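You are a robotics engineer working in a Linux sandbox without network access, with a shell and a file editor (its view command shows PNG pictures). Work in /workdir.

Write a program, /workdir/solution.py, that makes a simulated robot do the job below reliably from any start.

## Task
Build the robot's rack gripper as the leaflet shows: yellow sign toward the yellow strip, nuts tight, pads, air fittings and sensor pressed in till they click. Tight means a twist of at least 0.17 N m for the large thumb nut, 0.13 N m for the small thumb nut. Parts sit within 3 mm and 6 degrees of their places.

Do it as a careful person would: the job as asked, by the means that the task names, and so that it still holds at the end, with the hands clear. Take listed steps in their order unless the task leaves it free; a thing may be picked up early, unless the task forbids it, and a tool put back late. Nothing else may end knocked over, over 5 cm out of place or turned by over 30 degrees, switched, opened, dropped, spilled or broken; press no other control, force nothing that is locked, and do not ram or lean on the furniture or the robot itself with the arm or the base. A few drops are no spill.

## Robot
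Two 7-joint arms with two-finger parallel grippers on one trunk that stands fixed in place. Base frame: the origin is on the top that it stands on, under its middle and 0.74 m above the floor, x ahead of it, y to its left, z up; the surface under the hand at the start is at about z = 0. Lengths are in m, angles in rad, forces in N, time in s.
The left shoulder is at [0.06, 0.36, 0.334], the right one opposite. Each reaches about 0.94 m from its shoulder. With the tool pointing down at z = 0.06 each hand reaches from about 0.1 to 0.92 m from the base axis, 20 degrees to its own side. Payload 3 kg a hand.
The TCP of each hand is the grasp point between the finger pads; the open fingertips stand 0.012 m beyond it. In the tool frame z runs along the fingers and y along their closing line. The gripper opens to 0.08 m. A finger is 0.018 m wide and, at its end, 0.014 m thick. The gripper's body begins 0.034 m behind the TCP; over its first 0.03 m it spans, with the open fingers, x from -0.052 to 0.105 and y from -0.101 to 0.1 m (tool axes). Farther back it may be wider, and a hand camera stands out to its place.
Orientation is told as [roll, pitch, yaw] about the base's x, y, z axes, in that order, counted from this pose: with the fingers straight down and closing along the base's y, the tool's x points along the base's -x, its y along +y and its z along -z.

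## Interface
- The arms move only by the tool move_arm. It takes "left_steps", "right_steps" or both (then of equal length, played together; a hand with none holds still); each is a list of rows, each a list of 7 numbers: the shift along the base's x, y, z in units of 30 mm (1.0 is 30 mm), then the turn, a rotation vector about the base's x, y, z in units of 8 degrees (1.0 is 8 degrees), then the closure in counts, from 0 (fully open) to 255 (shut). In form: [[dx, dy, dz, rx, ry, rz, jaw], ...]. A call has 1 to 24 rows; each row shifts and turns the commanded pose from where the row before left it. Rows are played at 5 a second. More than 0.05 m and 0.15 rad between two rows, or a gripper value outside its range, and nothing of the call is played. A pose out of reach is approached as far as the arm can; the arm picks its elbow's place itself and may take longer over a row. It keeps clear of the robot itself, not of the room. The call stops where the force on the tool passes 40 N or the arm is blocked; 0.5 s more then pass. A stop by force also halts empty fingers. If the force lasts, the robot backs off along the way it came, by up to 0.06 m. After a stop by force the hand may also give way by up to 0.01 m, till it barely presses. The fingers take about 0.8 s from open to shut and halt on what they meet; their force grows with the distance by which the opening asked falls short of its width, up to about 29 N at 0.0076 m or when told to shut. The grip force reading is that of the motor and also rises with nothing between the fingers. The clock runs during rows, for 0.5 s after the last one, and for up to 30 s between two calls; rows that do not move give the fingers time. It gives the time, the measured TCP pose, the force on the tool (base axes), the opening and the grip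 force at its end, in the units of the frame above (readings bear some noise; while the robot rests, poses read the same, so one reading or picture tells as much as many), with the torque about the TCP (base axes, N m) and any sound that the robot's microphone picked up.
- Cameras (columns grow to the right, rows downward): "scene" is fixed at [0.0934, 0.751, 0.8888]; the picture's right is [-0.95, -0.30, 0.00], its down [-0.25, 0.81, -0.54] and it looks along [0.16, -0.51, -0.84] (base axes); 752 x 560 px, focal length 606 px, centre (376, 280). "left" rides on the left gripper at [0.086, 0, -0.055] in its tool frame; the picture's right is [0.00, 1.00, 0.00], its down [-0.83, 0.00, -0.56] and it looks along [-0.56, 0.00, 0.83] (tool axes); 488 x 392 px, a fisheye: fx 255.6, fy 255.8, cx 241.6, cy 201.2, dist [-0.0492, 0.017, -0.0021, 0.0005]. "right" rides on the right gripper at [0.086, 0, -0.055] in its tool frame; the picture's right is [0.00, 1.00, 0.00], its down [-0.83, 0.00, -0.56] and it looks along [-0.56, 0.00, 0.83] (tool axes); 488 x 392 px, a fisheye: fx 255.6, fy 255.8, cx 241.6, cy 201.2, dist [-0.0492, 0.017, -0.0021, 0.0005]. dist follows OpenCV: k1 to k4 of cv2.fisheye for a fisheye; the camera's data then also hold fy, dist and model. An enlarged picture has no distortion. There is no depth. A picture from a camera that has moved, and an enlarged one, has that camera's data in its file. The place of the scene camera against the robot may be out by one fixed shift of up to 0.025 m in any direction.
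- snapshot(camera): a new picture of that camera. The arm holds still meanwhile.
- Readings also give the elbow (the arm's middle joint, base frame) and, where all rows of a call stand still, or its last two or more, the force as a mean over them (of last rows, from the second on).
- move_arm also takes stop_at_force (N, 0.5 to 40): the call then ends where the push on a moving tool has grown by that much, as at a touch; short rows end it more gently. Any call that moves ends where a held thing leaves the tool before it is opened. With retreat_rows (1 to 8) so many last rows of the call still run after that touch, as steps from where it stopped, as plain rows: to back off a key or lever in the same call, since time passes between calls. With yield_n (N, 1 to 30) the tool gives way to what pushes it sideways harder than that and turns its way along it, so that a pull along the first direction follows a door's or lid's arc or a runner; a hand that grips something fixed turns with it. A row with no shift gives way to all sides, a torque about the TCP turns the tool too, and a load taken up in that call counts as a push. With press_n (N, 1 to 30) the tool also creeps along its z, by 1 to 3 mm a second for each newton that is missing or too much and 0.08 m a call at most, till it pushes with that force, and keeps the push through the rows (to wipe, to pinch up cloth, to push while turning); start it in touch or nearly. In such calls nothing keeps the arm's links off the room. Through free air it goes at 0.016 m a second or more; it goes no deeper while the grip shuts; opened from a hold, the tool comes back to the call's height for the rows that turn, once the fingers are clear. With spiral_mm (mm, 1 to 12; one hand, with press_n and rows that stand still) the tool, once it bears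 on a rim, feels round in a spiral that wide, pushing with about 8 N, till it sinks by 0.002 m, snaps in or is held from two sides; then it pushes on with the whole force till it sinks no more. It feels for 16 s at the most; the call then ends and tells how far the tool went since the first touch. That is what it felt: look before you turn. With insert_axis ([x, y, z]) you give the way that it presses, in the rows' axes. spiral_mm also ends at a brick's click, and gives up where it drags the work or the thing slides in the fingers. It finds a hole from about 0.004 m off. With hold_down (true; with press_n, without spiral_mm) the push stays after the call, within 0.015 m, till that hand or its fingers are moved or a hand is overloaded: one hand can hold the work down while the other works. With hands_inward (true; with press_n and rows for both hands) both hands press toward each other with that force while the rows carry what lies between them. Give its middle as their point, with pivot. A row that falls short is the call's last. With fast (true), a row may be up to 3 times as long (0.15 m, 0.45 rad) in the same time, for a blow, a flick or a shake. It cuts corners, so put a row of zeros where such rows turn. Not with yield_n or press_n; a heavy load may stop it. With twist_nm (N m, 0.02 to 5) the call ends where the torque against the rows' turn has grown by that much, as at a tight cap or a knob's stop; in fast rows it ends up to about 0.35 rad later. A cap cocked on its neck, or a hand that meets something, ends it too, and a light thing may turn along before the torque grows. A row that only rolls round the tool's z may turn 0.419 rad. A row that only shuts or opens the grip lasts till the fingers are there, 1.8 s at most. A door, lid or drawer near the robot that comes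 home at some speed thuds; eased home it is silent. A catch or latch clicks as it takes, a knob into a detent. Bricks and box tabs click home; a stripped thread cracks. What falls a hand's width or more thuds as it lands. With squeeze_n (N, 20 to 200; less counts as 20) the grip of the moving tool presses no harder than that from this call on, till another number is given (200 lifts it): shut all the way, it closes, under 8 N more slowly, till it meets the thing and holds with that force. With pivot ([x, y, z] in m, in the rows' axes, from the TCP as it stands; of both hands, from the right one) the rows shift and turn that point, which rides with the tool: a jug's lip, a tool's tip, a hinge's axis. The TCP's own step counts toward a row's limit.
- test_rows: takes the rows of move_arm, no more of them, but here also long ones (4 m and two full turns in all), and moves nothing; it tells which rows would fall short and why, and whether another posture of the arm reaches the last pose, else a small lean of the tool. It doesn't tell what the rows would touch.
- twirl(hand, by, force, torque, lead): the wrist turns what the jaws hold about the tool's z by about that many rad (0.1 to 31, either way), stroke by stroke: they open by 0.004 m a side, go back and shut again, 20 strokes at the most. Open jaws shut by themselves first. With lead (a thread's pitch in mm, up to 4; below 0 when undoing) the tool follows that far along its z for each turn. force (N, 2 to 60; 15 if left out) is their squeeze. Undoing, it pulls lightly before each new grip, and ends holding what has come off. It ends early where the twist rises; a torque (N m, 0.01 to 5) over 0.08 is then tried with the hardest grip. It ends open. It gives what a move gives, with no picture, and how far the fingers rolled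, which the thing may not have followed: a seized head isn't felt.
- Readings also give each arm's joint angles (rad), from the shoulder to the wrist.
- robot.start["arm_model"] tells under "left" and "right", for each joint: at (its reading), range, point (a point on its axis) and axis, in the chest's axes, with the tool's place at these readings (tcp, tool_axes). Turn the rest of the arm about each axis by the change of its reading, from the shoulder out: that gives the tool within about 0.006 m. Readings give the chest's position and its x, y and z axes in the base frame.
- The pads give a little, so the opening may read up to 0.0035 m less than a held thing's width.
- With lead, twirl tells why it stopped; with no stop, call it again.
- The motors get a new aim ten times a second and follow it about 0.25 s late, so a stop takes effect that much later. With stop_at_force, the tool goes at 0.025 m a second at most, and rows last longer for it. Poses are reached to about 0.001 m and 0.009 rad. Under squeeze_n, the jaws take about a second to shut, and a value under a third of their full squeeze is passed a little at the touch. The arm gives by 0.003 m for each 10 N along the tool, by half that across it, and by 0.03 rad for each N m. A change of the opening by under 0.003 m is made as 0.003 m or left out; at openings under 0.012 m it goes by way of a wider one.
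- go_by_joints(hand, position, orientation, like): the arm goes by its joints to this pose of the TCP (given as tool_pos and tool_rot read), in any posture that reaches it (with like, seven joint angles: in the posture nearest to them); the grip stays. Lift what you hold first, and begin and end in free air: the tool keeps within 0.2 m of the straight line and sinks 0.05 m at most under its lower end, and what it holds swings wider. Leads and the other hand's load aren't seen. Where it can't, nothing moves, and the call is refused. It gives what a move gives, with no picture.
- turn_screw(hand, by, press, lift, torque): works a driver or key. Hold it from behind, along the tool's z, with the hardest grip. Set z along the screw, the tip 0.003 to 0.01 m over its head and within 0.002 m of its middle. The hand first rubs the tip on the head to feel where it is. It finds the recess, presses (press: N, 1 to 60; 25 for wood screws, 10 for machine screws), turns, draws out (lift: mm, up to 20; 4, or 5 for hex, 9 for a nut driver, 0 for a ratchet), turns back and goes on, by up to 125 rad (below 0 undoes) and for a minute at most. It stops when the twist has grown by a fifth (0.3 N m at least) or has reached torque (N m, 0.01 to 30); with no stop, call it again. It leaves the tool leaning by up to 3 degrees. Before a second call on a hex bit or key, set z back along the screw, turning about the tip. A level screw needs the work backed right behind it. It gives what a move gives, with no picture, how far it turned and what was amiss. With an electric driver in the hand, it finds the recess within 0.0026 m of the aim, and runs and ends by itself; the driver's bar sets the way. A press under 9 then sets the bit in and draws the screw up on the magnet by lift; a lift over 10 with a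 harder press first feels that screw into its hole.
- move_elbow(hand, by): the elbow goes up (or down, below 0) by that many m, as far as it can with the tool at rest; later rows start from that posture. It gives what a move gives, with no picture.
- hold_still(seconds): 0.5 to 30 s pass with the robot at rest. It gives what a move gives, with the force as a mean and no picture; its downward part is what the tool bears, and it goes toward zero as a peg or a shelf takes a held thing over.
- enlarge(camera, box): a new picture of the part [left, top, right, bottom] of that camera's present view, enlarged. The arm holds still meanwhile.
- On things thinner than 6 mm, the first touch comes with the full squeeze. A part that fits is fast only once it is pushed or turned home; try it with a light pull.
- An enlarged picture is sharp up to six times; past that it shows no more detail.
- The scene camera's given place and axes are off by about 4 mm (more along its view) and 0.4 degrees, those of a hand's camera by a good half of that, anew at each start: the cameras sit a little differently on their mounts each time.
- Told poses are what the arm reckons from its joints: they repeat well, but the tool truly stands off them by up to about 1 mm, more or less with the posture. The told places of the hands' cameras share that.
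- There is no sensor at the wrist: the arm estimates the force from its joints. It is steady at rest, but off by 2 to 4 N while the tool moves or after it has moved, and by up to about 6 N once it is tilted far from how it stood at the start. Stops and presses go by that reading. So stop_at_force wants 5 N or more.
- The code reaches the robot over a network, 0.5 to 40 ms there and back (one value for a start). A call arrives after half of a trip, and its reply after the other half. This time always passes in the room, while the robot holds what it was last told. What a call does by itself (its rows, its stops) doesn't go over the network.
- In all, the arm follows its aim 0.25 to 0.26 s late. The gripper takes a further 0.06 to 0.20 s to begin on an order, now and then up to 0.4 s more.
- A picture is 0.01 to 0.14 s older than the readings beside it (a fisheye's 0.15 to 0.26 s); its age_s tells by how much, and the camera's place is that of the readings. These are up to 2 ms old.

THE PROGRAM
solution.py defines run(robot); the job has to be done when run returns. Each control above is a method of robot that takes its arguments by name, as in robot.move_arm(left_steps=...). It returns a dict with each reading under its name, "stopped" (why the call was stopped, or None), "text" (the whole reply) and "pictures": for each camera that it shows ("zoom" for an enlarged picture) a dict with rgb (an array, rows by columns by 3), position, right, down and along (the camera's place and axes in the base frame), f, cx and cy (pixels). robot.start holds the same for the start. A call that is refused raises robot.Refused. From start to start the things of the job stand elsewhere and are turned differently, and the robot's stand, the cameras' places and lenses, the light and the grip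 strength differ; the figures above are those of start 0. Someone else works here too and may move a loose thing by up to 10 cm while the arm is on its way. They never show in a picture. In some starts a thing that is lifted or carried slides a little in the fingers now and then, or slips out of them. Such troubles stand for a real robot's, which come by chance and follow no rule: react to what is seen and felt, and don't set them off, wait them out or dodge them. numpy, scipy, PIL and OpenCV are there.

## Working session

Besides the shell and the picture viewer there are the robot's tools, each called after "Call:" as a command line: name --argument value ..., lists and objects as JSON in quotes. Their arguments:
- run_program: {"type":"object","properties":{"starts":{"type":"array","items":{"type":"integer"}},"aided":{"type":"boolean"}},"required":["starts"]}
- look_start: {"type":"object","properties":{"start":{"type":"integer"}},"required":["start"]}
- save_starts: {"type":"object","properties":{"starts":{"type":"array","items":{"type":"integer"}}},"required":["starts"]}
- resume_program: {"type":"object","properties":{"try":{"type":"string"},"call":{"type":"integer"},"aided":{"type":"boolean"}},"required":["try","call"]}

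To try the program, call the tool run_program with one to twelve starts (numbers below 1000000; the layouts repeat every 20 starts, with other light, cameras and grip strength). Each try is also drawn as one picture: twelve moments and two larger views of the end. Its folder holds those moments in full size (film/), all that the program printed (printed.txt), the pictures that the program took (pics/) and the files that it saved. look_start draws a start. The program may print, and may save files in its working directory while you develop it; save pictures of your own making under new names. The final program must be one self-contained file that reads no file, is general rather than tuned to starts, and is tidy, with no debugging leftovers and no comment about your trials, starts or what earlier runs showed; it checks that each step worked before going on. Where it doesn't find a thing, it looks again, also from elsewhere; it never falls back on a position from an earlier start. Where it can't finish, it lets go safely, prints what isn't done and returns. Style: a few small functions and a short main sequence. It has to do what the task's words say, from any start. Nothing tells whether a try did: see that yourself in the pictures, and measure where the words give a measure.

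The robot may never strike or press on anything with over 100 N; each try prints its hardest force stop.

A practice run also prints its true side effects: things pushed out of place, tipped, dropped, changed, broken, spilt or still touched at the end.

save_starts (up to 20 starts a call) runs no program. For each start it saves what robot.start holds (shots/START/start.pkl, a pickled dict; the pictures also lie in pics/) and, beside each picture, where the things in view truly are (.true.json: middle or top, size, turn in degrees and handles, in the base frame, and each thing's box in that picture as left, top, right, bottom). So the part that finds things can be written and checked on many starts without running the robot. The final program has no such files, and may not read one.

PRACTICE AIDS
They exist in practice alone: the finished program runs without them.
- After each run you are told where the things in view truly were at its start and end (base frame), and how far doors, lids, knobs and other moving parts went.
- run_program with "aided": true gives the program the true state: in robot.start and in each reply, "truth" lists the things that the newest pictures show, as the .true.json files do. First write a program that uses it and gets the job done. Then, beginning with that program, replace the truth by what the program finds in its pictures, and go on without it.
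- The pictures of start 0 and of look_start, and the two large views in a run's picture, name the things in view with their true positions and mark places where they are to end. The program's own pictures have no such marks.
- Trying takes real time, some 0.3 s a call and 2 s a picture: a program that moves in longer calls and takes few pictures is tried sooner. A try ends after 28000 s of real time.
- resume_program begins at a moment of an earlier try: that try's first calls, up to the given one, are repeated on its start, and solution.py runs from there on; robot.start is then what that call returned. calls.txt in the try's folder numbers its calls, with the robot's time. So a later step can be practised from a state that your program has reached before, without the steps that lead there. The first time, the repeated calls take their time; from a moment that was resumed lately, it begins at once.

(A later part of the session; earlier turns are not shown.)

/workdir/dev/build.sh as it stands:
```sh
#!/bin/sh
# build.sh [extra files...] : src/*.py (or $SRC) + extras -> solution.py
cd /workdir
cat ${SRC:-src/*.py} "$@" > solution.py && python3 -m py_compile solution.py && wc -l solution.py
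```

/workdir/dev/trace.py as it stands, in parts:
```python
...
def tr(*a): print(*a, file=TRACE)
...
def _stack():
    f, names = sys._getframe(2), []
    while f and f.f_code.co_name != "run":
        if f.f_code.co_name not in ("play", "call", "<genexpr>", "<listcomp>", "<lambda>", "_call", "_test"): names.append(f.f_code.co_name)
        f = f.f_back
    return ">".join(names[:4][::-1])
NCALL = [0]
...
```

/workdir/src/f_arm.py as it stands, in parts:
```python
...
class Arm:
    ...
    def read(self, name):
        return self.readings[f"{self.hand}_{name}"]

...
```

Call:
run_program --starts '[0,1,2,3,4,5,6,7,8,9,10,11]' --aided true

```text
start 0: the program crashed; ended at 10 s after 7 calls; force stops 0; side effects: none; picture: runs/015_start0/film.png
truly, at the start (base frame, m): tool plate middle [0.38, 0.195, 0.026], turned -83.0 degrees; adapter plate middle [0.4, 0.431, 0.022], turned -107.0 degrees; gripper body middle [0.299, 0.533, 0.041], turned -117.0 degrees; gripper finger middle [0.386, 0.027, 0.035], turned 116.0 degrees; gripper finger middle [0.406, -0.03, 0.035], turned -159.0 degrees; large thumb nut middle [0.223, -0.042, 0.009], turned 169.0 degrees; small thumb nut middle [0.29, -0.175, 0.008], turned 178.0 degrees; finger pad middle [0.389, -0.106, 0.018], turned -30.0 degrees; large thumb nut middle [0.216, 0.004, 0.009], turned 10.0 degrees; small thumb nut middle [0.22, -0.176, 0.008], turned -134.0 degrees; finger pad middle [0.435, -0.144, 0.018], turned 179.0 degrees; green air fitting middle [0.421, -0.226, 0.007], turned 132.0 degrees; red air fitting middle [0.334, -0.112, 0.018], turned 168.0 degrees; rack sensor middle [0.444, -0.1, 0.043], turned -90.0 degrees; gripper leaflet middle [0.643, 0.116, 0.133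], turned -91.0 degrees; finger parts board middle [0.352, -0.04, 0.012], turned -90.0 degrees
truly, at the end (base frame, m): tool plate middle [0.38, 0.195, 0.026], turned -83.0 degrees; adapter plate middle [0.4, 0.431, 0.022], turned -107.0 degrees; gripper body middle [0.299, 0.533, 0.041], turned -117.0 degrees; gripper finger middle [0.386, 0.027, 0.035], turned 116.0 degrees; gripper finger middle [0.406, -0.03, 0.035], turned -159.0 degrees; large thumb nut middle [0.223, -0.042, 0.009], turned 169.0 degrees; small thumb nut middle [0.29, -0.175, 0.008], turned 178.0 degrees; finger pad middle [0.389, -0.106, 0.018], turned -30.0 degrees; large thumb nut middle [0.216, 0.004, 0.009], turned 10.0 degrees; small thumb nut middle [0.22, -0.176, 0.008], turned -134.0 degrees; finger pad middle [0.435, -0.144, 0.018], turned 179.0 degrees; green air fitting middle [0.421, -0.226, 0.007], turned 132.0 degrees; red air fitting middle [0.334, -0.112, 0.018], turned 168.0 degrees; rack sensor middle [0.444, -0.1, 0.043], turned -90.0 degrees; finger parts board middle [0.352, -0.04, 0.012], turned -90.0 degrees
Traceback (most recent call last):
  File "solution.py", line 963, in run
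    b.use(a); b.travel(a,aimed(np.array([0.40,y,0]),0,CAMERA_SLANT,0.42),0.33); a.picture(np.array([0.32,y,0]),0.48)
                                                                                ~~~~~~~~~^^^^^^^^^^^^^^^^^^^^^^^^^^^
  File "solution.py", line 957, in picture
    v=orig(self,point,span); log.append(dict(tag=tag,hand=self.hand,gap=self.gap,point=list(map(float,point)),span=span)); note(self.readings['truth']); return v
  File "solution.py", line 661, in picture
    return View(self.call("enlarge", camera=self.hand, box=box)["pictures"]["zoom"], self.mount, self.gap)
                ~~~~~~~~~^^^^^^^^^^^^^^^^^^^^^^^^^^^^^^^^^^^^^^
  File "solution.py", line 937, in _call
    if control == "enlarge": tr(NCALL[0], f"{r['time_s']:.0f}s", _stack(), "PIC"); return r
                                             ~^^^^^^^^^^
KeyError: 'time_s'

start 1: the program crashed; ended at 10 s after 7 calls; force stops 0; side effects: none; picture: runs/015_start1/film.png
truly, at the start (base frame, m): tool plate middle [0.367, 0.16, 0.026], turned -86.0 degrees; adapter plate middle [0.412, 0.407, 0.022], turned -88.0 degrees; gripper body middle [0.248, 0.41, 0.041], turned -171.0 degrees; gripper finger middle [0.36, 0.014, 0.035], turned 154.0 degrees; gripper finger middle [0.399, -0.085, 0.035], turned -14.0 degrees; large thumb nut middle [0.189, -0.007, 0.009], turned -84.0 degrees; small thumb nut middle [0.314, -0.131, 0.019], turned -115.0 degrees; finger pad middle [0.398, -0.171, 0.018], turned -146.0 degrees; large thumb nut middle [0.298, 0.034, 0.009], turned 159.0 degrees; small thumb nut middle [0.202, -0.179, 0.008], turned -140.0 degrees; finger pad middle [0.431, 0.017, 0.018], turned 112.0 degrees; green air fitting middle [0.526, -0.186,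 0.007], turned -21.0 degrees; red air fitting middle [0.422, -0.216, 0.007], turned -106.0 degrees; rack sensor middle [0.444, -0.15, 0.043], turned -90.0 degrees; gripper leaflet middle [0.652, 0.151, 0.133], turned -89.0 degrees; gripper body board middle [0.342, 0.405, 0.009], turned -88.0 degrees
truly, at the end (base frame, m): tool plate middle [0.367, 0.16, 0.026], turned -86.0 degrees; adapter plate middle [0.412, 0.407, 0.022], turned -88.0 degrees; gripper body middle [0.248, 0.41, 0.041], turned -171.0 degrees; gripper finger middle [0.36, 0.014, 0.035], turned 154.0 degrees; gripper finger middle [0.399, -0.085, 0.035], turned -14.0 degrees; large thumb nut middle [0.189, -0.007, 0.009], turned -84.0 degrees; small thumb nut middle [0.314, -0.131, 0.019], turned -115.0 degrees; finger pad middle [0.398, -0.171, 0.018], turned -146.0 degrees; large thumb nut middle [0.298, 0.034, 0.009], turned 159.0 degrees; small thumb nut middle [0.202, -0.179, 0.008], turned -140.0 degrees; finger pad middle [0.431, 0.017, 0.018], turned 112.0 degrees; green air fitting middle [0.526, -0.186, 0.007], turned -21.0 degrees; red air fitting middle [0.422, -0.216, 0.007], turned -106.0 degrees; rack sensor middle [0.444, -0.15, 0.043], turned -90.0 degrees; finger parts board middle [0.352, -0.09, 0.012], turned -90.0 degrees; teal scrub top middle [0.484, 0.729, 0.041], its own corners (two of the hem, then the upper outer ends) [[0.37, 0.736, 0.002], [0.501, 0.754, 0.001], [0.384, 0.628, 0.006], [0.413, 0.799, 0.001]], the middle of its top edge [0.617, 0.702, 0.003], 13% lying open
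Traceback (most recent call last):
  File "solution.py", line 963, in run
    b.use(a); b.travel(a,aimed(np.array([0.40,y,0]),0,CAMERA_SLANT,0.42),0.33); a.picture(np.array([0.32,y,0]),0.48)
                                                                                ~~~~~~~~~^^^^^^^^^^^^^^^^^^^^^^^^^^^
  File "solution.py", line 957, in picture
    v=orig(self,point,span); log.append(dict(tag=tag,hand=self.hand,gap=self.gap,point=list(map(float,point)),span=span)); note(self.readings['truth']); return v
  File "solution.py", line 661, in picture
    return View(self.call("enlarge", camera=self.hand, box=box)["pictures"]["zoom"], self.mount, self.gap)
                ~~~~~~~~~^^^^^^^^^^^^^^^^^^^^^^^^^^^^^^^^^^^^^^
  File "solution.py", line 937, in _call
    if control == "enlarge": tr(NCALL[0], f"{r['time_s']:.0f}s", _stack(), "PIC"); return r
                                             ~^^^^^^^^^^
KeyError: 'time_s'

start 2: the program crashed; ended at 10 s after 7 calls; force stops 0; side effects: none; picture: runs/015_start2/film.png
truly, at the start (base frame, m): tool plate middle [0.307, 0.194, 0.026], turned -83.0 degrees; adapter plate middle [0.435, 0.474, 0.022], turned -77.0 degrees; gripper body middle [0.312, 0.503, 0.041], turned -159.0 degrees; gripper finger middle [0.397, -0.038, 0.035], turned -171.0 degrees; gripper finger middle [0.512, 0.036, 0.01], turned -148.0 degrees; large thumb nut middle [0.32, -0.051, 0.02], turned 167.0 degrees; small thumb nut middle [0.196, -0.066, 0.008], turned 66.0 degrees; finger pad middle [0.443, -0.16, 0.013], turned 33.0 degrees; large thumb nut middle [0.185, 0.047, 0.009], turned -75.0 degrees; small thumb nut middle [0.264, -0.196, 0.009], turned 43.0 degrees; finger pad middle [0.406, -0.098, 0.018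], turned 32.0 degrees; green air fitting middle [0.363, 0.014, 0.018], turned -170.0 degrees; red air fitting middle [0.373, -0.206, 0.007], turned -89.0 degrees; rack sensor middle [0.444, -0.1, 0.043], turned -90.0 degrees; gripper leaflet middle [0.644, 0.239, 0.133], turned -89.0 degrees; finger parts board middle [0.352, -0.04, 0.012], turned -90.0 degrees
truly, at the end (base frame, m): tool plate middle [0.307, 0.194, 0.026], turned -83.0 degrees; adapter plate middle [0.435, 0.474, 0.022], turned -77.0 degrees; gripper body middle [0.312, 0.503, 0.041], turned -159.0 degrees; gripper finger middle [0.397, -0.038, 0.035], turned -171.0 degrees; gripper finger middle [0.512, 0.036, 0.01], turned -148.0 degrees; large thumb nut middle [0.32, -0.051, 0.02], turned 167.0 degrees; small thumb nut middle [0.196, -0.066, 0.008], turned 66.0 degrees; finger pad middle [0.443, -0.16, 0.013], turned 33.0 degrees; large thumb nut middle [0.185, 0.047, 0.009], turned -75.0 degrees; small thumb nut middle [0.264, -0.196, 0.009], turned 43.0 degrees; finger pad middle [0.406, -0.098, 0.018], turned 32.0 degrees; green air fitting middle [0.363, 0.014, 0.018], turned -170.0 degrees; red air fitting middle [0.373, -0.206, 0.007], turned -89.0 degrees; rack sensor middle [0.444, -0.1, 0.043], turned -90.0 degrees; finger parts board middle [0.352, -0.04, 0.012], turned -90.0 degrees
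Traceback (most recent call last):
  File "solution.py", line 963, in run
    b.use(a); b.travel(a,aimed(np.array([0.40,y,0]),0,CAMERA_SLANT,0.42),0.33); a.picture(np.array([0.32,y,0]),0.48)
                                                                                ~~~~~~~~~^^^^^^^^^^^^^^^^^^^^^^^^^^^
  File "solution.py", line 957, in picture
    v=orig(self,point,span); log.append(dict(tag=tag,hand=self.hand,gap=self.gap,point=list(map(float,point)),span=span)); note(self.readings['truth']); return v
  File "solution.py", line 661, in picture
    return View(self.call("enlarge", camera=self.hand, box=box)["pictures"]["zoom"], self.mount, self.gap)
                ~~~~~~~~~^^^^^^^^^^^^^^^^^^^^^^^^^^^^^^^^^^^^^^
  File "solution.py", line 937, in _call
    if control == "enlarge": tr(NCALL[0], f"{r['time_s']:.0f}s", _stack(), "PIC"); return r
                                             ~^^^^^^^^^^
KeyError: 'time_s'

start 3: the program crashed; ended at 10 s after 7 calls; force stops 0; side effects: none; picture: runs/015_start3/film.png
truly, at the start (base frame, m): tool plate middle [0.322, 0.153, 0.026], turned -90.0 degrees; adapter plate middle [0.395, 0.385, 0.022], turned -93.0 degrees; gripper body middle [0.272, 0.484, 0.041], turned 139.0 degrees; gripper finger middle [0.287, 0.052, 0.022], turned -81.0 degrees; gripper finger middle [0.395, 0.013, 0.035], turned 89.0 degrees; large thumb nut middle [0.229, 0.006, 0.02], turned -31.0 degrees; small thumb nut middle [0.216, -0.183, 0.019], turned -176.0 degrees; finger pad middle [0.392, -0.214, 0.01], turned 16.0 degrees; finger pad middle [0.311, -0.049, 0.018], turned 18.0 degrees; green air fitting middle [0.294, -0.127, 0.018], turned 139.0 degrees; red air fitting middle [0.36, -0.062, 0.018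], turned -64.0 degrees; rack sensor middle [0.404, -0.144, 0.043], turned -89.0 degrees; gripper leaflet middle [0.577, 0.117, 0.133], turned -94.0 degrees; finger parts board middle [0.311, -0.085, 0.012], turned -89.0 degrees
truly, at the end (base frame, m): tool plate middle [0.322, 0.153, 0.026], turned -90.0 degrees; adapter plate middle [0.395, 0.385, 0.022], turned -93.0 degrees; gripper body middle [0.272, 0.484, 0.041], turned 139.0 degrees; gripper finger middle [0.287, 0.052, 0.022], turned -81.0 degrees; gripper finger middle [0.395, 0.013, 0.035], turned 89.0 degrees; large thumb nut middle [0.229, 0.006, 0.02], turned -31.0 degrees; small thumb nut middle [0.216, -0.183, 0.019], turned -176.0 degrees; finger pad middle [0.392, -0.214, 0.01], turned 16.0 degrees; large thumb nut middle [0.14, 0.056, 0.009], turned 32.0 degrees; small thumb nut middle [0.146, -0.188, 0.008], turned -139.0 degrees; finger pad middle [0.311, -0.049, 0.018], turned 18.0 degrees; green air fitting middle [0.294, -0.127, 0.018], turned 139.0 degrees; red air fitting middle [0.36, -0.062, 0.018], turned -64.0 degrees; rack sensor middle [0.404, -0.144, 0.043], turned -89.0 degrees; finger parts board middle [0.311, -0.085, 0.012], turned -89.0 degrees; teal scrub top middle [0.434, 0.729, 0.041], its own corners (two of the hem, then the upper outer ends) [[0.32, 0.736, 0.002], [0.451, 0.754, 0.001], [0.334, 0.628, 0.006], [0.363, 0.799, 0.001]], the middle of its top edge [0.567, 0.702, 0.003], 13% lying open
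Traceback (most recent call last):
  File "solution.py", line 963, in run
    b.use(a); b.travel(a,aimed(np.array([0.40,y,0]),0,CAMERA_SLANT,0.42),0.33); a.picture(np.array([0.32,y,0]),0.48)
                                                                                ~~~~~~~~~^^^^^^^^^^^^^^^^^^^^^^^^^^^
  File "solution.py", line 957, in picture
    v=orig(self,point,span); log.append(dict(tag=tag,hand=self.hand,gap=self.gap,point=list(map(float,point)),span=span)); note(self.readings['truth']); return v
  File "solution.py", line 661, in picture
    return View(self.call("enlarge", camera=self.hand, box=box)["pictures"]["zoom"], self.mount, self.gap)
                ~~~~~~~~~^^^^^^^^^^^^^^^^^^^^^^^^^^^^^^^^^^^^^^
  File "solution.py", line 937, in _call
    if control == "enlarge": tr(NCALL[0], f"{r['time_s']:.0f}s", _stack(), "PIC"); return r
                                             ~^^^^^^^^^^
KeyError: 'time_s'

start 4: the program crashed; ended at 11 s after 7 calls; force stops 0; side effects: none; picture: runs/015_start4/film.png
truly, at the start (base frame, m): tool plate middle [0.33, 0.191, 0.026], turned 90.0 degrees; adapter plate middle [0.418, 0.465, 0.022], turned -96.0 degrees; gripper body middle [0.267, 0.535, 0.041], turned 107.0 degrees; gripper finger middle [0.395, -0.106, 0.035], turned 94.0 degrees; gripper finger middle [0.366, 0.055, 0.035], turned -93.0 degrees; large thumb nut middle [0.299, -0.003, 0.02], turned 93.0 degrees; small thumb nut middle [0.213, -0.093, 0.008], turned 22.0 degrees; finger pad middle [0.373, -0.026, 0.018], turned 17.0 degrees; large thumb nut middle [0.199, 0.159, 0.009], turned 36.0 degrees; small thumb nut middle [0.249, -0.192, 0.008], turned -22.0 degrees; finger pad middle [0.455, 0.086, 0.01],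 turned -170.0 degrees; green air fitting middle [0.402, -0.217, 0.007], turned 80.0 degrees; red air fitting middle [0.421, -0.002, 0.018], turned 105.0 degrees; rack sensor middle [0.444, -0.1, 0.043], turned -90.0 degrees; gripper leaflet middle [0.63, 0.122, 0.133], turned -80.0 degrees; finger parts board middle [0.352, -0.04, 0.012], turned -90.0 degrees
truly, at the end (base frame, m): tool plate middle [0.33, 0.191, 0.026], turned 90.0 degrees; adapter plate middle [0.418, 0.465, 0.022], turned -96.0 degrees; gripper body middle [0.267, 0.535, 0.041], turned 107.0 degrees; gripper finger middle [0.395, -0.106, 0.035], turned 94.0 degrees; gripper finger middle [0.366, 0.055, 0.035], turned -93.0 degrees; large thumb nut middle [0.299, -0.003, 0.02], turned 93.0 degrees; small thumb nut middle [0.213, -0.093, 0.008], turned 22.0 degrees; finger pad middle [0.373, -0.026, 0.018], turned 17.0 degrees; large thumb nut middle [0.199, 0.159, 0.009], turned 36.0 degrees; small thumb nut middle [0.249, -0.192, 0.008], turned -22.0 degrees; finger pad middle [0.455, 0.086, 0.01], turned -170.0 degrees; green air fitting middle [0.402, -0.217, 0.007], turned 80.0 degrees; red air fitting middle [0.421, -0.002, 0.018], turned 105.0 degrees; rack sensor middle [0.444, -0.1, 0.043], turned -90.0 degrees; finger parts board middle [0.352, -0.04, 0.012], turned -90.0 degrees
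Traceback (most recent call last):
  File "solution.py", line 963, in run
    b.use(a); b.travel(a,aimed(np.array([0.40,y,0]),0,CAMERA_SLANT,0.42),0.33); a.picture(np.array([0.32,y,0]),0.48)
                                                                                ~~~~~~~~~^^^^^^^^^^^^^^^^^^^^^^^^^^^
  File "solution.py", line 957, in picture
    v=orig(self,point,span); log.append(dict(tag=tag,hand=self.hand,gap=self.gap,point=list(map(float,point)),span=span)); note(self.readings['truth']); return v
  File "solution.py", line 661, in picture
    return View(self.call("enlarge", camera=self.hand, box=box)["pictures"]["zoom"], self.mount, self.gap)
                ~~~~~~~~~^^^^^^^^^^^^^^^^^^^^^^^^^^^^^^^^^^^^^^
  File "solution.py", line 937, in _call
    if control == "enlarge": tr(NCALL[0], f"{r['time_s']:.0f}s", _stack(), "PIC"); return r
                                             ~^^^^^^^^^^
KeyError: 'time_s'

start 5: the program crashed; ended at 10 s after 7 calls; force stops 0; side effects: none; picture: runs/015_start5/film.png
truly, at the start (base frame, m): tool plate middle [0.348, 0.204, 0.026], turned -81.0 degrees; adapter plate middle [0.417, 0.425, 0.022], turned -96.0 degrees; gripper body middle [0.288, 0.428, 0.041], turned -173.0 degrees; gripper finger middle [0.397, -0.179, 0.024], turned 8.0 degrees; gripper finger middle [0.36, 0.015, 0.035], turned -19.0 degrees; large thumb nut middle [0.205, 0.005, 0.009], turned -179.0 degrees; small thumb nut middle [0.178, -0.098, 0.008], turned 92.0 degrees; finger pad middle [0.369, 0.088, 0.01], turned -171.0 degrees; large thumb nut middle [0.195, -0.038, 0.009], turned 166.0 degrees; small thumb nut middle [0.324, -0.16, 0.009], turned -131.0 degrees; finger pad middle [0.387, -0.035,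 0.018], turned -25.0 degrees; green air fitting middle [0.397, -0.075, 0.018], turned -122.0 degrees; red air fitting middle [0.413, 0.015, 0.018], turned 134.0 degrees; rack sensor middle [0.444, -0.1, 0.043], turned -90.0 degrees; gripper leaflet middle [0.634, 0.14, 0.133], turned -79.0 degrees; gripper body board middle [0.348, 0.433, 0.009], turned -96.0 degrees
truly, at the end (base frame, m): tool plate middle [0.348, 0.204, 0.026], turned -81.0 degrees; adapter plate middle [0.417, 0.425, 0.022], turned -96.0 degrees; gripper body middle [0.288, 0.428, 0.041], turned -173.0 degrees; gripper finger middle [0.397, -0.179, 0.024], turned 8.0 degrees; gripper finger middle [0.36, 0.015, 0.035], turned -19.0 degrees; large thumb nut middle [0.205, 0.005, 0.009], turned -179.0 degrees; small thumb nut middle [0.178, -0.098, 0.008], turned 92.0 degrees; finger pad middle [0.369, 0.088, 0.01], turned -171.0 degrees; large thumb nut middle [0.195, -0.038, 0.009], turned 166.0 degrees; small thumb nut middle [0.324, -0.16, 0.009], turned -131.0 degrees; finger pad middle [0.387, -0.035, 0.018], turned -25.0 degrees; green air fitting middle [0.397, -0.075, 0.018], turned -122.0 degrees; red air fitting middle [0.413, 0.015, 0.018], turned 134.0 degrees; rack sensor middle [0.444, -0.1, 0.043], turned -90.0 degrees; finger parts board middle [0.352, -0.04, 0.012], turned -90.0 degrees
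Traceback (most recent call last):
  File "solution.py", line 963, in run
    b.use(a); b.travel(a,aimed(np.array([0.40,y,0]),0,CAMERA_SLANT,0.42),0.33); a.picture(np.array([0.32,y,0]),0.48)
                                                                                ~~~~~~~~~^^^^^^^^^^^^^^^^^^^^^^^^^^^
  File "solution.py", line 957, in picture
    v=orig(self,point,span); log.append(dict(tag=tag,hand=self.hand,gap=self.gap,point=list(map(float,point)),span=span)); note(self.readings['truth']); return v
  File "solution.py", line 661, in picture
    return View(self.call("enlarge", camera=self.hand, box=box)["pictures"]["zoom"], self.mount, self.gap)
                ~~~~~~~~~^^^^^^^^^^^^^^^^^^^^^^^^^^^^^^^^^^^^^^
  File "solution.py", line 937, in _call
    if control == "enlarge": tr(NCALL[0], f"{r['time_s']:.0f}s", _stack(), "PIC"); return r
                                             ~^^^^^^^^^^
KeyError: 'time_s'

start 6: the program crashed; ended at 10 s after 7 calls; force stops 0; side effects: none; picture: runs/015_start6/film.png
truly, at the start (base frame, m): tool plate middle [0.332, 0.2, 0.026], turned -90.0 degrees; adapter plate middle [0.408, 0.431, 0.022], turned -91.0 degrees; gripper body middle [0.257, 0.501, 0.041], turned 159.0 degrees; gripper finger middle [0.449, -0.137, 0.035], turned -95.0 degrees; gripper finger middle [0.385, -0.018, 0.035], turned 12.0 degrees; large thumb nut middle [0.214, 0.143, 0.009], turned -87.0 degrees; small thumb nut middle [0.215, -0.135, 0.008], turned -114.0 degrees; finger pad middle [0.389, 0.086, 0.012], turned 58.0 degrees; large thumb nut middle [0.21, 0.045, 0.011], turned 84.0 degrees; small thumb nut middle [0.259, -0.113, 0.019], turned -18.0 degrees; finger pad middle [0.49, -0.049, 0.01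], turned 75.0 degrees; green air fitting middle [0.359, -0.086, 0.018], turned -176.0 degrees; red air fitting middle [0.418, -0.012, 0.018], turned 74.0 degrees; rack sensor middle [0.444, -0.1, 0.043], turned -90.0 degrees; gripper leaflet middle [0.665, 0.2, 0.133], turned -94.0 degrees; finger parts board middle [0.352, -0.04, 0.012], turned -90.0 degrees
truly, at the end (base frame, m): tool plate middle [0.332, 0.2, 0.026], turned -90.0 degrees; adapter plate middle [0.408, 0.431, 0.022], turned -91.0 degrees; gripper body middle [0.257, 0.501, 0.041], turned 159.0 degrees; gripper finger middle [0.449, -0.137, 0.035], turned -95.0 degrees; gripper finger middle [0.385, -0.018, 0.035], turned 12.0 degrees; large thumb nut middle [0.214, 0.143, 0.009], turned -87.0 degrees; small thumb nut middle [0.215, -0.135, 0.008], turned -114.0 degrees; finger pad middle [0.389, 0.086, 0.012], turned 58.0 degrees; large thumb nut middle [0.21, 0.045, 0.011], turned 84.0 degrees; small thumb nut middle [0.259, -0.113, 0.019], turned -18.0 degrees; finger pad middle [0.49, -0.049, 0.01], turned 75.0 degrees; green air fitting middle [0.359, -0.086, 0.018], turned -176.0 degrees; red air fitting middle [0.418, -0.012, 0.018], turned 74.0 degrees; rack sensor middle [0.444, -0.1, 0.043], turned -90.0 degrees; finger parts board middle [0.352, -0.04, 0.012], turned -90.0 degrees
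Traceback (most recent call last):
  File "solution.py", line 963, in run
    b.use(a); b.travel(a,aimed(np.array([0.40,y,0]),0,CAMERA_SLANT,0.42),0.33); a.picture(np.array([0.32,y,0]),0.48)
                                                                                ~~~~~~~~~^^^^^^^^^^^^^^^^^^^^^^^^^^^
  File "solution.py", line 957, in picture
    v=orig(self,point,span); log.append(dict(tag=tag,hand=self.hand,gap=self.gap,point=list(map(float,point)),span=span)); note(self.readings['truth']); return v
  File "solution.py", line 661, in picture
    return View(self.call("enlarge", camera=self.hand, box=box)["pictures"]["zoom"], self.mount, self.gap)
                ~~~~~~~~~^^^^^^^^^^^^^^^^^^^^^^^^^^^^^^^^^^^^^^
  File "solution.py", line 937, in _call
    if control == "enlarge": tr(NCALL[0], f"{r['time_s']:.0f}s", _stack(), "PIC"); return r
                                             ~^^^^^^^^^^
KeyError: 'time_s'

start 7: the program crashed; ended at 10 s after 7 calls; force stops 0; side effects: none; picture: runs/015_start7/film.png
truly, at the start (base frame, m): tool plate middle [0.384, 0.204, 0.026], turned -84.0 degrees; adapter plate middle [0.427, 0.428, 0.022], turned -96.0 degrees; gripper body middle [0.284, 0.462, 0.041], turned -96.0 degrees; gripper finger middle [0.409, -0.188, 0.01], turned 77.0 degrees; gripper finger middle [0.408, -0.026, 0.035], turned -44.0 degrees; finger pad middle [0.404, -0.097, 0.018], turned -1.0 degrees; large thumb nut middle [0.244, -0.024, 0.02], turned 123.0 degrees; small thumb nut middle [0.269, -0.073, 0.019], turned 71.0 degrees; finger pad middle [0.366, -0.137, 0.018], turned -46.0 degrees; green air fitting middle [0.378, 0.024, 0.018], turned 97.0 degrees; red air fitting middle [0.44, 0.093, 0.007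], turned -106.0 degrees; rack sensor middle [0.444, -0.1, 0.043], turned -90.0 degrees; gripper leaflet middle [0.652, 0.218, 0.133], turned -83.0 degrees; gripper body board middle [0.357, 0.435, 0.009], turned -96.0 degrees
truly, at the end (base frame, m): tool plate middle [0.384, 0.204, 0.026], turned -84.0 degrees; adapter plate middle [0.427, 0.428, 0.022], turned -96.0 degrees; gripper body middle [0.284, 0.462, 0.041], turned -96.0 degrees; gripper finger middle [0.409, -0.188, 0.01], turned 77.0 degrees; gripper finger middle [0.408, -0.026, 0.035], turned -44.0 degrees; large thumb nut middle [0.188, 0.055, 0.009], turned -51.0 degrees; small thumb nut middle [0.24, -0.179, 0.008], turned -79.0 degrees; finger pad middle [0.404, -0.097, 0.018], turned -1.0 degrees; large thumb nut middle [0.244, -0.024, 0.02], turned 123.0 degrees; small thumb nut middle [0.269, -0.073, 0.019], turned 71.0 degrees; finger pad middle [0.366, -0.137, 0.018], turned -46.0 degrees; green air fitting middle [0.378, 0.024, 0.018], turned 97.0 degrees; red air fitting middle [0.44, 0.093, 0.007], turned -106.0 degrees; rack sensor middle [0.444, -0.1, 0.043], turned -90.0 degrees; finger parts board middle [0.352, -0.04, 0.012], turned -90.0 degrees
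Traceback (most recent call last):
  File "solution.py", line 963, in run
    b.use(a); b.travel(a,aimed(np.array([0.40,y,0]),0,CAMERA_SLANT,0.42),0.33); a.picture(np.array([0.32,y,0]),0.48)
                                                                                ~~~~~~~~~^^^^^^^^^^^^^^^^^^^^^^^^^^^
  File "solution.py", line 957, in picture
    v=orig(self,point,span); log.append(dict(tag=tag,hand=self.hand,gap=self.gap,point=list(map(float,point)),span=span)); note(self.readings['truth']); return v
  File "solution.py", line 661, in picture
    return View(self.call("enlarge", camera=self.hand, box=box)["pictures"]["zoom"], self.mount, self.gap)
                ~~~~~~~~~^^^^^^^^^^^^^^^^^^^^^^^^^^^^^^^^^^^^^^
  File "solution.py", line 937, in _call
    if control == "enlarge": tr(NCALL[0], f"{r['time_s']:.0f}s", _stack(), "PIC"); return r
                                             ~^^^^^^^^^^
KeyError: 'time_s'

start 8: the program crashed; ended at 11 s after 7 calls; force stops 0; side effects: none; picture: runs/015_start8/film.png
truly, at the start (base frame, m): tool plate middle [0.331, 0.11, 0.026], turned -82.0 degrees; adapter plate middle [0.372, 0.33, 0.022], turned -90.0 degrees; gripper body middle [0.231, 0.365, 0.041], turned -84.0 degrees; gripper finger middle [0.354, -0.17, 0.035], turned 148.0 degrees; gripper finger middle [0.301, -0.164, 0.035], turned -149.0 degrees; large thumb nut middle [0.15, 0.002, 0.009], turned -26.0 degrees; small thumb nut middle [0.129, -0.187, 0.008], turned -69.0 degrees; finger pad middle [0.391, -0.021, 0.014], turned -150.0 degrees; large thumb nut middle [0.274, -0.048, 0.02], turned 43.0 degrees; small thumb nut middle [0.237, -0.276, 0.009], turned 0.0 degrees; finger pad middle [0.345, -0.018, 0.007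], turned -3.0 degrees; green air fitting middle [0.43, -0.177, 0.007], turned 106.0 degrees; red air fitting middle [0.344, -0.241, 0.018], turned -163.0 degrees; rack sensor middle [0.394, -0.2, 0.043], turned -90.0 degrees; gripper leaflet middle [0.583, 0.098, 0.133], turned -98.0 degrees; finger parts board middle [0.302, -0.14, 0.012], turned -90.0 degrees
truly, at the end (base frame, m): tool plate middle [0.331, 0.11, 0.026], turned -82.0 degrees; adapter plate middle [0.372, 0.33, 0.022], turned -90.0 degrees; gripper body middle [0.231, 0.365, 0.041], turned -84.0 degrees; gripper finger middle [0.354, -0.17, 0.035], turned 148.0 degrees; gripper finger middle [0.301, -0.164, 0.035], turned -149.0 degrees; large thumb nut middle [0.15, 0.002, 0.009], turned -26.0 degrees; small thumb nut middle [0.129, -0.187, 0.008], turned -69.0 degrees; finger pad middle [0.391, -0.021, 0.014], turned -150.0 degrees; large thumb nut middle [0.274, -0.048, 0.02], turned 43.0 degrees; small thumb nut middle [0.237, -0.276, 0.009], turned 0.0 degrees; finger pad middle [0.345, -0.018, 0.007], turned -3.0 degrees; green air fitting middle [0.43, -0.177, 0.007], turned 106.0 degrees; red air fitting middle [0.344, -0.241, 0.018], turned -163.0 degrees; rack sensor middle [0.394, -0.2, 0.043], turned -90.0 degrees; finger parts board middle [0.302, -0.14, 0.012], turned -90.0 degrees; teal scrub top middle [0.434, 0.679, 0.041], its own corners (two of the hem, then the upper outer ends) [[0.32, 0.686, 0.002], [0.451, 0.704, 0.001], [0.334, 0.578, 0.006], [0.363, 0.749, 0.001]], the middle of its top edge [0.567, 0.652, 0.003], 13% lying open
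Traceback (most recent call last):
  File "solution.py", line 963, in run
    b.use(a); b.travel(a,aimed(np.array([0.40,y,0]),0,CAMERA_SLANT,0.42),0.33); a.picture(np.array([0.32,y,0]),0.48)
                                                                                ~~~~~~~~~^^^^^^^^^^^^^^^^^^^^^^^^^^^
  File "solution.py", line 957, in picture
    v=orig(self,point,span); log.append(dict(tag=tag,hand=self.hand,gap=self.gap,point=list(map(float,point)),span=span)); note(self.readings['truth']); return v
  File "solution.py", line 661, in picture
    return View(self.call("enlarge", camera=self.hand, box=box)["pictures"]["zoom"], self.mount, self.gap)
                ~~~~~~~~~^^^^^^^^^^^^^^^^^^^^^^^^^^^^^^^^^^^^^^
  File "solution.py", line 937, in _call
    if control == "enlarge": tr(NCALL[0], f"{r['time_s']:.0f}s", _stack(), "PIC"); return r
                                             ~^^^^^^^^^^
KeyError: 'time_s'

start 9: the program crashed; ended at 11 s after 7 calls; force stops 0; side effects: none; picture: runs/015_start9/film.png
truly, at the start (base frame, m): tool plate middle [0.345, 0.198, 0.026], turned -92.0 degrees; adapter plate middle [0.425, 0.474, 0.022], turned -82.0 degrees; gripper body middle [0.291, 0.471, 0.041], turned 14.0 degrees; gripper finger middle [0.377, 0.067, 0.035], turned -131.0 degrees; gripper finger middle [0.402, 0.011, 0.035], turned 117.0 degrees; large thumb nut middle [0.254, -0.014, 0.02], turned -25.0 degrees; small thumb nut middle [0.197, -0.119, 0.008], turned -121.0 degrees; finger pad middle [0.411, -0.092, 0.018], turned 174.0 degrees; large thumb nut middle [0.186, 0.121, 0.009], turned 76.0 degrees; small thumb nut middle [0.265, -0.106, 0.019], turned 47.0 degrees; finger pad middle [0.397, -0.119,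 0.018], turned -4.0 degrees; green air fitting middle [0.37, -0.066, 0.018], turned -69.0 degrees; red air fitting middle [0.481, -0.157, 0.007], turned -169.0 degrees; rack sensor middle [0.457, -0.097, 0.043], turned -90.0 degrees; gripper leaflet middle [0.646, 0.184, 0.133], turned -87.0 degrees; finger parts board middle [0.365, -0.037, 0.012], turned -90.0 degrees
truly, at the end (base frame, m): tool plate middle [0.345, 0.198, 0.026], turned -92.0 degrees; adapter plate middle [0.425, 0.474, 0.022], turned -82.0 degrees; gripper body middle [0.291, 0.471, 0.041], turned 14.0 degrees; gripper finger middle [0.377, 0.067, 0.035], turned -131.0 degrees; gripper finger middle [0.402, 0.011, 0.035], turned 117.0 degrees; large thumb nut middle [0.254, -0.014, 0.02], turned -25.0 degrees; small thumb nut middle [0.197, -0.119, 0.008], turned -121.0 degrees; finger pad middle [0.411, -0.092, 0.018], turned 174.0 degrees; large thumb nut middle [0.186, 0.121, 0.009], turned 76.0 degrees; small thumb nut middle [0.265, -0.106, 0.019], turned 47.0 degrees; finger pad middle [0.397, -0.119, 0.018], turned -4.0 degrees; green air fitting middle [0.37, -0.066, 0.018], turned -69.0 degrees; red air fitting middle [0.481, -0.157, 0.007], turned -169.0 degrees; rack sensor middle [0.457, -0.097, 0.043], turned -90.0 degrees; finger parts board middle [0.365, -0.037, 0.012], turned -90.0 degrees
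Traceback (most recent call last):
  File "solution.py", line 963, in run
    b.use(a); b.travel(a,aimed(np.array([0.40,y,0]),0,CAMERA_SLANT,0.42),0.33); a.picture(np.array([0.32,y,0]),0.48)
                                                                                ~~~~~~~~~^^^^^^^^^^^^^^^^^^^^^^^^^^^
  File "solution.py", line 957, in picture
    v=orig(self,point,span); log.append(dict(tag=tag,hand=self.hand,gap=self.gap,point=list(map(float,point)),span=span)); note(self.readings['truth']); return v
  File "solution.py", line 661, in picture
    return View(self.call("enlarge", camera=self.hand, box=box)["pictures"]["zoom"], self.mount, self.gap)
                ~~~~~~~~~^^^^^^^^^^^^^^^^^^^^^^^^^^^^^^^^^^^^^^
  File "solution.py", line 937, in _call
    if control == "enlarge": tr(NCALL[0], f"{r['time_s']:.0f}s", _stack(), "PIC"); return r
                                             ~^^^^^^^^^^
KeyError: 'time_s'

start 10: the program crashed; ended at 10 s after 7 calls; force stops 0; side effects: none; picture: runs/015_start10/film.png
truly, at the start (base frame, m): tool plate middle [0.281, 0.195, 0.026], turned 90.0 degrees; adapter plate middle [0.416, 0.44, 0.022], turned -88.0 degrees; gripper body middle [0.283, 0.492, 0.041], turned -18.0 degrees; gripper finger middle [0.355, 0.035, 0.035], turned -90.0 degrees; gripper finger middle [0.355, -0.02, 0.035], turned -90.0 degrees; large thumb nut middle [0.292, 0.066, 0.02], turned -23.0 degrees; small thumb nut middle [0.218, -0.182, 0.009], turned 76.0 degrees; finger pad middle [0.377, -0.132, 0.018], turned -38.0 degrees; large thumb nut middle [0.214, -0.037, 0.009], turned 129.0 degrees; small thumb nut middle [0.316, -0.122, 0.019], turned 38.0 degrees; finger pad middle [0.407, 0.092, 0.01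], turned -131.0 degrees; green air fitting middle [0.482, 0.007, 0.007], turned 4.0 degrees; red air fitting middle [0.477, 0.042, 0.011], turned -44.0 degrees; rack sensor middle [0.444, -0.1, 0.043], turned -90.0 degrees; gripper leaflet middle [0.656, 0.261, 0.133], turned -85.0 degrees; finger parts board middle [0.352, -0.04, 0.012], turned -90.0 degrees
truly, at the end (base frame, m): tool plate middle [0.281, 0.195, 0.026], turned 90.0 degrees; adapter plate middle [0.416, 0.44, 0.022], turned -88.0 degrees; gripper body middle [0.283, 0.492, 0.041], turned -18.0 degrees; gripper finger middle [0.355, 0.035, 0.035], turned -90.0 degrees; gripper finger middle [0.355, -0.02, 0.035], turned -90.0 degrees; large thumb nut middle [0.292, 0.066, 0.02], turned -23.0 degrees; small thumb nut middle [0.218, -0.182, 0.009], turned 76.0 degrees; finger pad middle [0.377, -0.132, 0.018], turned -38.0 degrees; large thumb nut middle [0.214, -0.037, 0.009], turned 129.0 degrees; small thumb nut middle [0.316, -0.122, 0.019], turned 38.0 degrees; finger pad middle [0.407, 0.092, 0.01], turned -131.0 degrees; green air fitting middle [0.482, 0.007, 0.007], turned 4.0 degrees; red air fitting middle [0.477, 0.042, 0.011], turned -44.0 degrees; rack sensor middle [0.444, -0.1, 0.043], turned -90.0 degrees; finger parts board middle [0.352, -0.04, 0.012], turned -90.0 degrees
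Traceback (most recent call last):
  File "solution.py", line 963, in run
    b.use(a); b.travel(a,aimed(np.array([0.40,y,0]),0,CAMERA_SLANT,0.42),0.33); a.picture(np.array([0.32,y,0]),0.48)
                                                                                ~~~~~~~~~^^^^^^^^^^^^^^^^^^^^^^^^^^^
  File "solution.py", line 957, in picture
    v=orig(self,point,span); log.append(dict(tag=tag,hand=self.hand,gap=self.gap,point=list(map(float,point)),span=span)); note(self.readings['truth']); return v
  File "solution.py", line 661, in picture
    return View(self.call("enlarge", camera=self.hand, box=box)["pictures"]["zoom"], self.mount, self.gap)
                ~~~~~~~~~^^^^^^^^^^^^^^^^^^^^^^^^^^^^^^^^^^^^^^
  File "solution.py", line 937, in _call
    if control == "enlarge": tr(NCALL[0], f"{r['time_s']:.0f}s", _stack(), "PIC"); return r
                                             ~^^^^^^^^^^
KeyError: 'time_s'

start 11: the program crashed; ended at 11 s after 7 calls; force stops 0; side effects: none; picture: runs/015_start11/film.png
truly, at the start (base frame, m): tool plate middle [0.415, 0.091, 0.026], turned 81.0 degrees; adapter plate middle [0.41, 0.342, 0.022], turned -103.0 degrees; gripper body middle [0.257, 0.367, 0.041], turned 153.0 degrees; gripper finger middle [0.355, -0.065, 0.035], turned -90.0 degrees; gripper finger middle [0.355, -0.12, 0.035], turned -90.0 degrees; large thumb nut middle [0.297, -0.013, 0.011], turned -39.0 degrees; small thumb nut middle [0.252, -0.168, 0.019], turned -177.0 degrees; finger pad middle [0.418, -0.113, 0.018], turned 85.0 degrees; large thumb nut middle [0.196, 0.011, 0.009], turned -141.0 degrees; small thumb nut middle [0.301, -0.279, 0.008], turned -126.0 degrees; finger pad middle [0.389, -0.21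, 0.018], turned -18.0 degrees; green air fitting middle [0.485, -0.078, 0.007], turned -17.0 degrees; red air fitting middle [0.421, -0.276, 0.007], turned -27.0 degrees; rack sensor middle [0.444, -0.2, 0.043], turned -90.0 degrees; gripper leaflet middle [0.643, 0.066, 0.133], turned -90.0 degrees; finger parts board middle [0.352, -0.14, 0.012], turned -90.0 degrees
truly, at the end (base frame, m): tool plate middle [0.415, 0.091, 0.026], turned 81.0 degrees; adapter plate middle [0.41, 0.342, 0.022], turned -103.0 degrees; gripper body middle [0.257, 0.367, 0.041], turned 153.0 degrees; gripper finger middle [0.355, -0.065, 0.035], turned -90.0 degrees; gripper finger middle [0.355, -0.12, 0.035], turned -90.0 degrees; large thumb nut middle [0.297, -0.013, 0.011], turned -39.0 degrees; small thumb nut middle [0.252, -0.168, 0.019], turned -177.0 degrees; finger pad middle [0.418, -0.113, 0.018], turned 85.0 degrees; large thumb nut middle [0.196, 0.011, 0.009], turned -141.0 degrees; small thumb nut middle [0.301, -0.279, 0.008], turned -126.0 degrees; finger pad middle [0.389, -0.21, 0.018], turned -18.0 degrees; green air fitting middle [0.485, -0.078, 0.007], turned -17.0 degrees; red air fitting middle [0.421, -0.276, 0.007], turned -27.0 degrees; rack sensor middle [0.444, -0.2, 0.043], turned -90.0 degrees; finger parts board middle [0.352, -0.14, 0.012], turned -90.0 degrees; teal scrub top middle [0.484, 0.679, 0.041], its own corners (two of the hem, then the upper outer ends) [[0.37, 0.686, 0.002], [0.501, 0.704, 0.001], [0.384, 0.578, 0.006], [0.413, 0.749, 0.001]], the middle of its top edge [0.617, 0.652, 0.003], 13% lying open
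Traceback (most recent call last):
  File "solution.py", line 963, in run
    b.use(a); b.travel(a,aimed(np.array([0.40,y,0]),0,CAMERA_SLANT,0.42),0.33); a.picture(np.array([0.32,y,0]),0.48)
                                                                                ~~~~~~~~~^^^^^^^^^^^^^^^^^^^^^^^^^^^
  File "solution.py", line 957, in picture
    v=orig(self,point,span); log.append(dict(tag=tag,hand=self.hand,gap=self.gap,point=list(map(float,point)),span=span)); note(self.readings['truth']); return v
  File "solution.py", line 661, in picture
    return View(self.call("enlarge", camera=self.hand, box=box)["pictures"]["zoom"], self.mount, self.gap)
                ~~~~~~~~~^^^^^^^^^^^^^^^^^^^^^^^^^^^^^^^^^^^^^^
  File "solution.py", line 937, in _call
    if control == "enlarge": tr(NCALL[0], f"{r['time_s']:.0f}s", _stack(), "PIC"); return r
                                             ~^^^^^^^^^^
KeyError: 'time_s'
```

```bash
cd /workdir && rm -rf runs/015_* && python3 - <<'EOF'
s=open('dev/trace.py').read()
s=s.replace('''tr(NCALL[0], f"{r['time_s']:.0f}s", _stack(), "PIC")''','''tr(NCALL[0], _stack(), "PIC")''')
open('dev/trace.py','w').write(s)
EOF
dev/build.sh dev/trace.py dev/y1.py
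```

```text
981 solution.py
```

Call:
run_program --starts '[10]' --aided true

```text
start 10: the program ran to its end; ended at 81 s after 61 calls; force stops 0; side effects: none; picture: runs/016_start10/film.png
truly, at the start (base frame, m): tool plate middle [0.281, 0.195, 0.026], turned 90.0 degrees; adapter plate middle [0.416, 0.44, 0.022], turned -88.0 degrees; gripper body middle [0.283, 0.492, 0.041], turned -18.0 degrees; gripper finger middle [0.355, 0.035, 0.035], turned -90.0 degrees; gripper finger middle [0.355, -0.02, 0.035], turned -90.0 degrees; large thumb nut middle [0.292, 0.066, 0.02], turned -23.0 degrees; small thumb nut middle [0.218, -0.182, 0.009], turned 76.0 degrees; finger pad middle [0.377, -0.132, 0.018], turned -38.0 degrees; large thumb nut middle [0.214, -0.037, 0.009], turned 129.0 degrees; small thumb nut middle [0.316, -0.122, 0.019], turned 38.0 degrees; finger pad middle [0.407, 0.092, 0.01], turned -131.0 degrees; green air fitting middle [0.482, 0.007, 0.007], turned 4.0 degrees; red air fitting middle [0.477, 0.042, 0.011], turned -44.0 degrees; rack sensor middle [0.444, -0.1, 0.043], turned -90.0 degrees; gripper leaflet middle [0.656, 0.261, 0.133], turned -85.0 degrees; finger parts board middle [0.352, -0.04, 0.012], turned -90.0 degrees
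truly, at the end (base frame, m): tool plate middle [0.281, 0.195, 0.026], turned 90.0 degrees; adapter plate middle [0.416, 0.44, 0.022], turned -88.0 degrees; gripper body middle [0.283, 0.492, 0.041], turned -18.0 degrees; gripper finger middle [0.355, 0.035, 0.035], turned -90.0 degrees; gripper finger middle [0.355, -0.02, 0.035], turned -90.0 degrees; large thumb nut middle [0.292, 0.066, 0.02], turned -23.0 degrees; finger pad middle [0.377, -0.132, 0.018], turned -38.0 degrees; large thumb nut middle [0.214, -0.037, 0.009], turned 129.0 degrees; small thumb nut middle [0.316, -0.122, 0.019], turned 38.0 degrees; finger pad middle [0.407, 0.092, 0.01], turned -131.0 degrees; green air fitting middle [0.482, 0.007, 0.007], turned 4.0 degrees; red air fitting middle [0.477, 0.042, 0.011], turned -44.0 degrees; rack sensor middle [0.444, -0.1, 0.043], turned -90.0 degrees
TROUBLE go_by_joints was refused: it found no way there; nothing moved
14 pictures 81.1
```

```bash
cd /workdir; tail -32 $(ls -d runs/* | tail -1)/trace.txt | cut -c1-420
```

```text
19 picture>picture PIC
21 27s look_round>travel>move l 11  [317.6 180.3 182.3] y-22 t[ 0 34] F [0.5 0.6 0.3] Tz -0.19 gap 80.1 q [ 0.2 -0.1  0.3  2.6  0.1  1.3  0.1]  
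22 look_round>picture>picture PIC
24 33s look_round>travel>move l 24  [322.4 161.5 176.9] y167 t[0 5] F [ 0.8 -0.2  0.1] Tz -0.05 gap 80.1 q [ 0.8 -0.4 -0.2  3.  -0.3  0.5 -2.5]  
25 35s look_round>travel>move l 7  [322.1 157.8 177. ] y138 t[0 0] F [1.5 0.4 0.8] Tz -0.06 gap 80.1 q [ 1.  -0.4 -0.4  2.9 -0.3  0.6 -3. ]  
26 look_round>picture>picture PIC
28 37s look_round>travel>move l 9  [336.1 192.9 177.3] y178 t[0 0] F [ 0.6 -1.7 -0.2] Tz 0.01 gap 80.1 q [ 0.8 -0.4 -0.3  3.  -0.2  0.6 -2.5]  
29 look_round>picture>picture PIC
31 39s look_round>travel>move l 9  [324.5 229.3 177.9] y-142 t[0 0] F [ 1.1 -1.6  0. ] Tz 0.02 gap 80.1 q [ 0.6 -0.5 -0.2  3.  -0.2  0.6 -1.9]  
32 look_round>picture>picture PIC
34 45s look_round>travel>move l 24  [451.2 458.3 178.3] y28 t[ 0 34] F [-1.8  0.   0.7] Tz -0.29 gap 80.1 q [-0.1  0.2 -0.2  2.3  0.1  1.3  0.1]  
35 46s look_round>travel>move l 3  [451.2 458.2 178.3] y28 t[ 0 34] F [-1.7 -0.2  0.7] Tz -0.29 gap 80.1 q [-0.1  0.2 -0.2  2.3  0.1  1.3  0.1]  
36 look_round>picture>picture PIC
38 52s look_round>travel>move l 24  [453.9 480.2 172.8] y-132 t[0 0] F [ 1.2 -1.3  0.3] Tz 0.05 gap 80.1 q [ 0.  -0.1 -0.4  2.7 -0.1  0.6 -2.6]  
39 53s look_round>travel>move l 3  [453.9 480.3 172.9] y-132 t[0 0] F [ 1.1 -1.2  0.4] Tz 0.04 gap 80.1 q [ 0.  -0.1 -0.4  2.7 -0.1  0.6 -2.5]  
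40 look_round>picture>picture PIC
42 58s look_round>travel>move l 24  [404.7 400.  173. ] y39 t[0 0] F [ 3.2 -0.3  1. ] Tz -0.13 gap 80.1 q [-0.2 -0.3  0.1  2.9  0.1  0.6  0.5]  
43 60s look_round>travel>move l 7  [395.2 389.5 172.8] y68 t[0 0] F [3.  0.4 0.5] Tz -0.01 gap 80.1 q [-0.3 -0.3  0.2  2.9  0.2  0.6  1. ]  
44 look_round>picture>picture PIC
46 63s look_round>travel>move l 11  [319.5 509.1 198. ] y26 t[ 0 34] F [-0.6 -1.   0.6] Tz -0.21 gap 80.1 q [-0.4 -0.2 -0.1  2.6 -0.1  1.3 -0. ]  
47 look_round>picture>picture PIC
49 68s look_round>travel>move l 24  [331.4 513.6 193.6] y-129 t[0 5] F [ 1.5 -1.   0. ] Tz -0.01 gap 80.1 q [-0.  -0.6 -0.6  3.  -0.6  0.7 -2.3]  
50 70s look_round>travel>move l 7  [333.7 515.  192.4] y-154 t[0 0] F [ 0.9 -1.4  0.5] Tz 0.06 gap 80.1 q [ 0.1 -0.6 -0.8  2.9 -0.6  0.8 -2.8]  
51 look_round>picture>picture PIC
53 73s look_round>travel>move l 12  [287.  546.4 192.8] y-95 t[0 0] F [ 1.9 -1.2  1.7] Tz 0.08 gap 80.1 q [-0.2 -0.7 -0.6  3.  -0.5  0.8 -2. ]  
54 look_round>picture>picture PIC
56 79s use>park>travel>move l 24  [249.7 679.3 420.3] y45 t[0 0] F [ 0.9 -0.3 -0.8] Tz -0.09 gap 80.1 q [-0.8 -0.6 -0.2  2.4 -0.1  1.3 -0.1]  
57 80s use>park>travel>move l 2  [249.7 679.4 420.3] y45 t[0 0] F [ 0.8 -0.4 -1. ] Tz -0.09 gap 80.1 q [-0.8 -0.6 -0.2  2.4 -0.1  1.3 -0.1]  
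58 look_round>travel TEST 10 [265.2 231.8 182.4] y113 t[ 0 34] right hand would fall short: row 10 (row 10: the arm would meet the other arm; short by 0.06 m and 0.105 rad; no clear posture reaches the last pose from here; it does with the tool turned by [0.227, 0.419, -0.209] rad about the base axes)
59 look_round>travel TEST 10 [265.2 231.8 182.4] y113 t[ 0 34] right hand would fall short: row 6, 7, 8, 9, 10 (row 6: joint 7 at its end (1 is at the shoulder); short by 0.055 m and 0.175 rad; no clear posture reaches the last pose from here; it does with the tool turned by [0.227, 0.419, -0.209] rad about the base axes)
60 81s look_round>travel>change_posture>move r 4  [ 250.3 -679.6  420.3] y-45 t[0 0] F [ 3.5 -1.9 -2. ] Tz 0.03 gap 80.1 q [-0.4 -0.7 -0.5  2.4 -0.3  1.4  0.1]  
61 look_round>travel>change_posture>jump go_by_joints REFUSED go_by_joints was refused: it found no way there; nothing moved {'hand': 'right', 'position': [0.26515830843293925, 0.23181840718312088, 0.4], 'orientation': [1.1102230246251565e-16, 0.5969026041820609, 1.9771184603632395], 'like': [1.5060873356391022, 0.7132990670975001, -0.21662815182712292, 1.41118519005463, -0.2162546569039825, 1.5117167313856825, -0.60
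```

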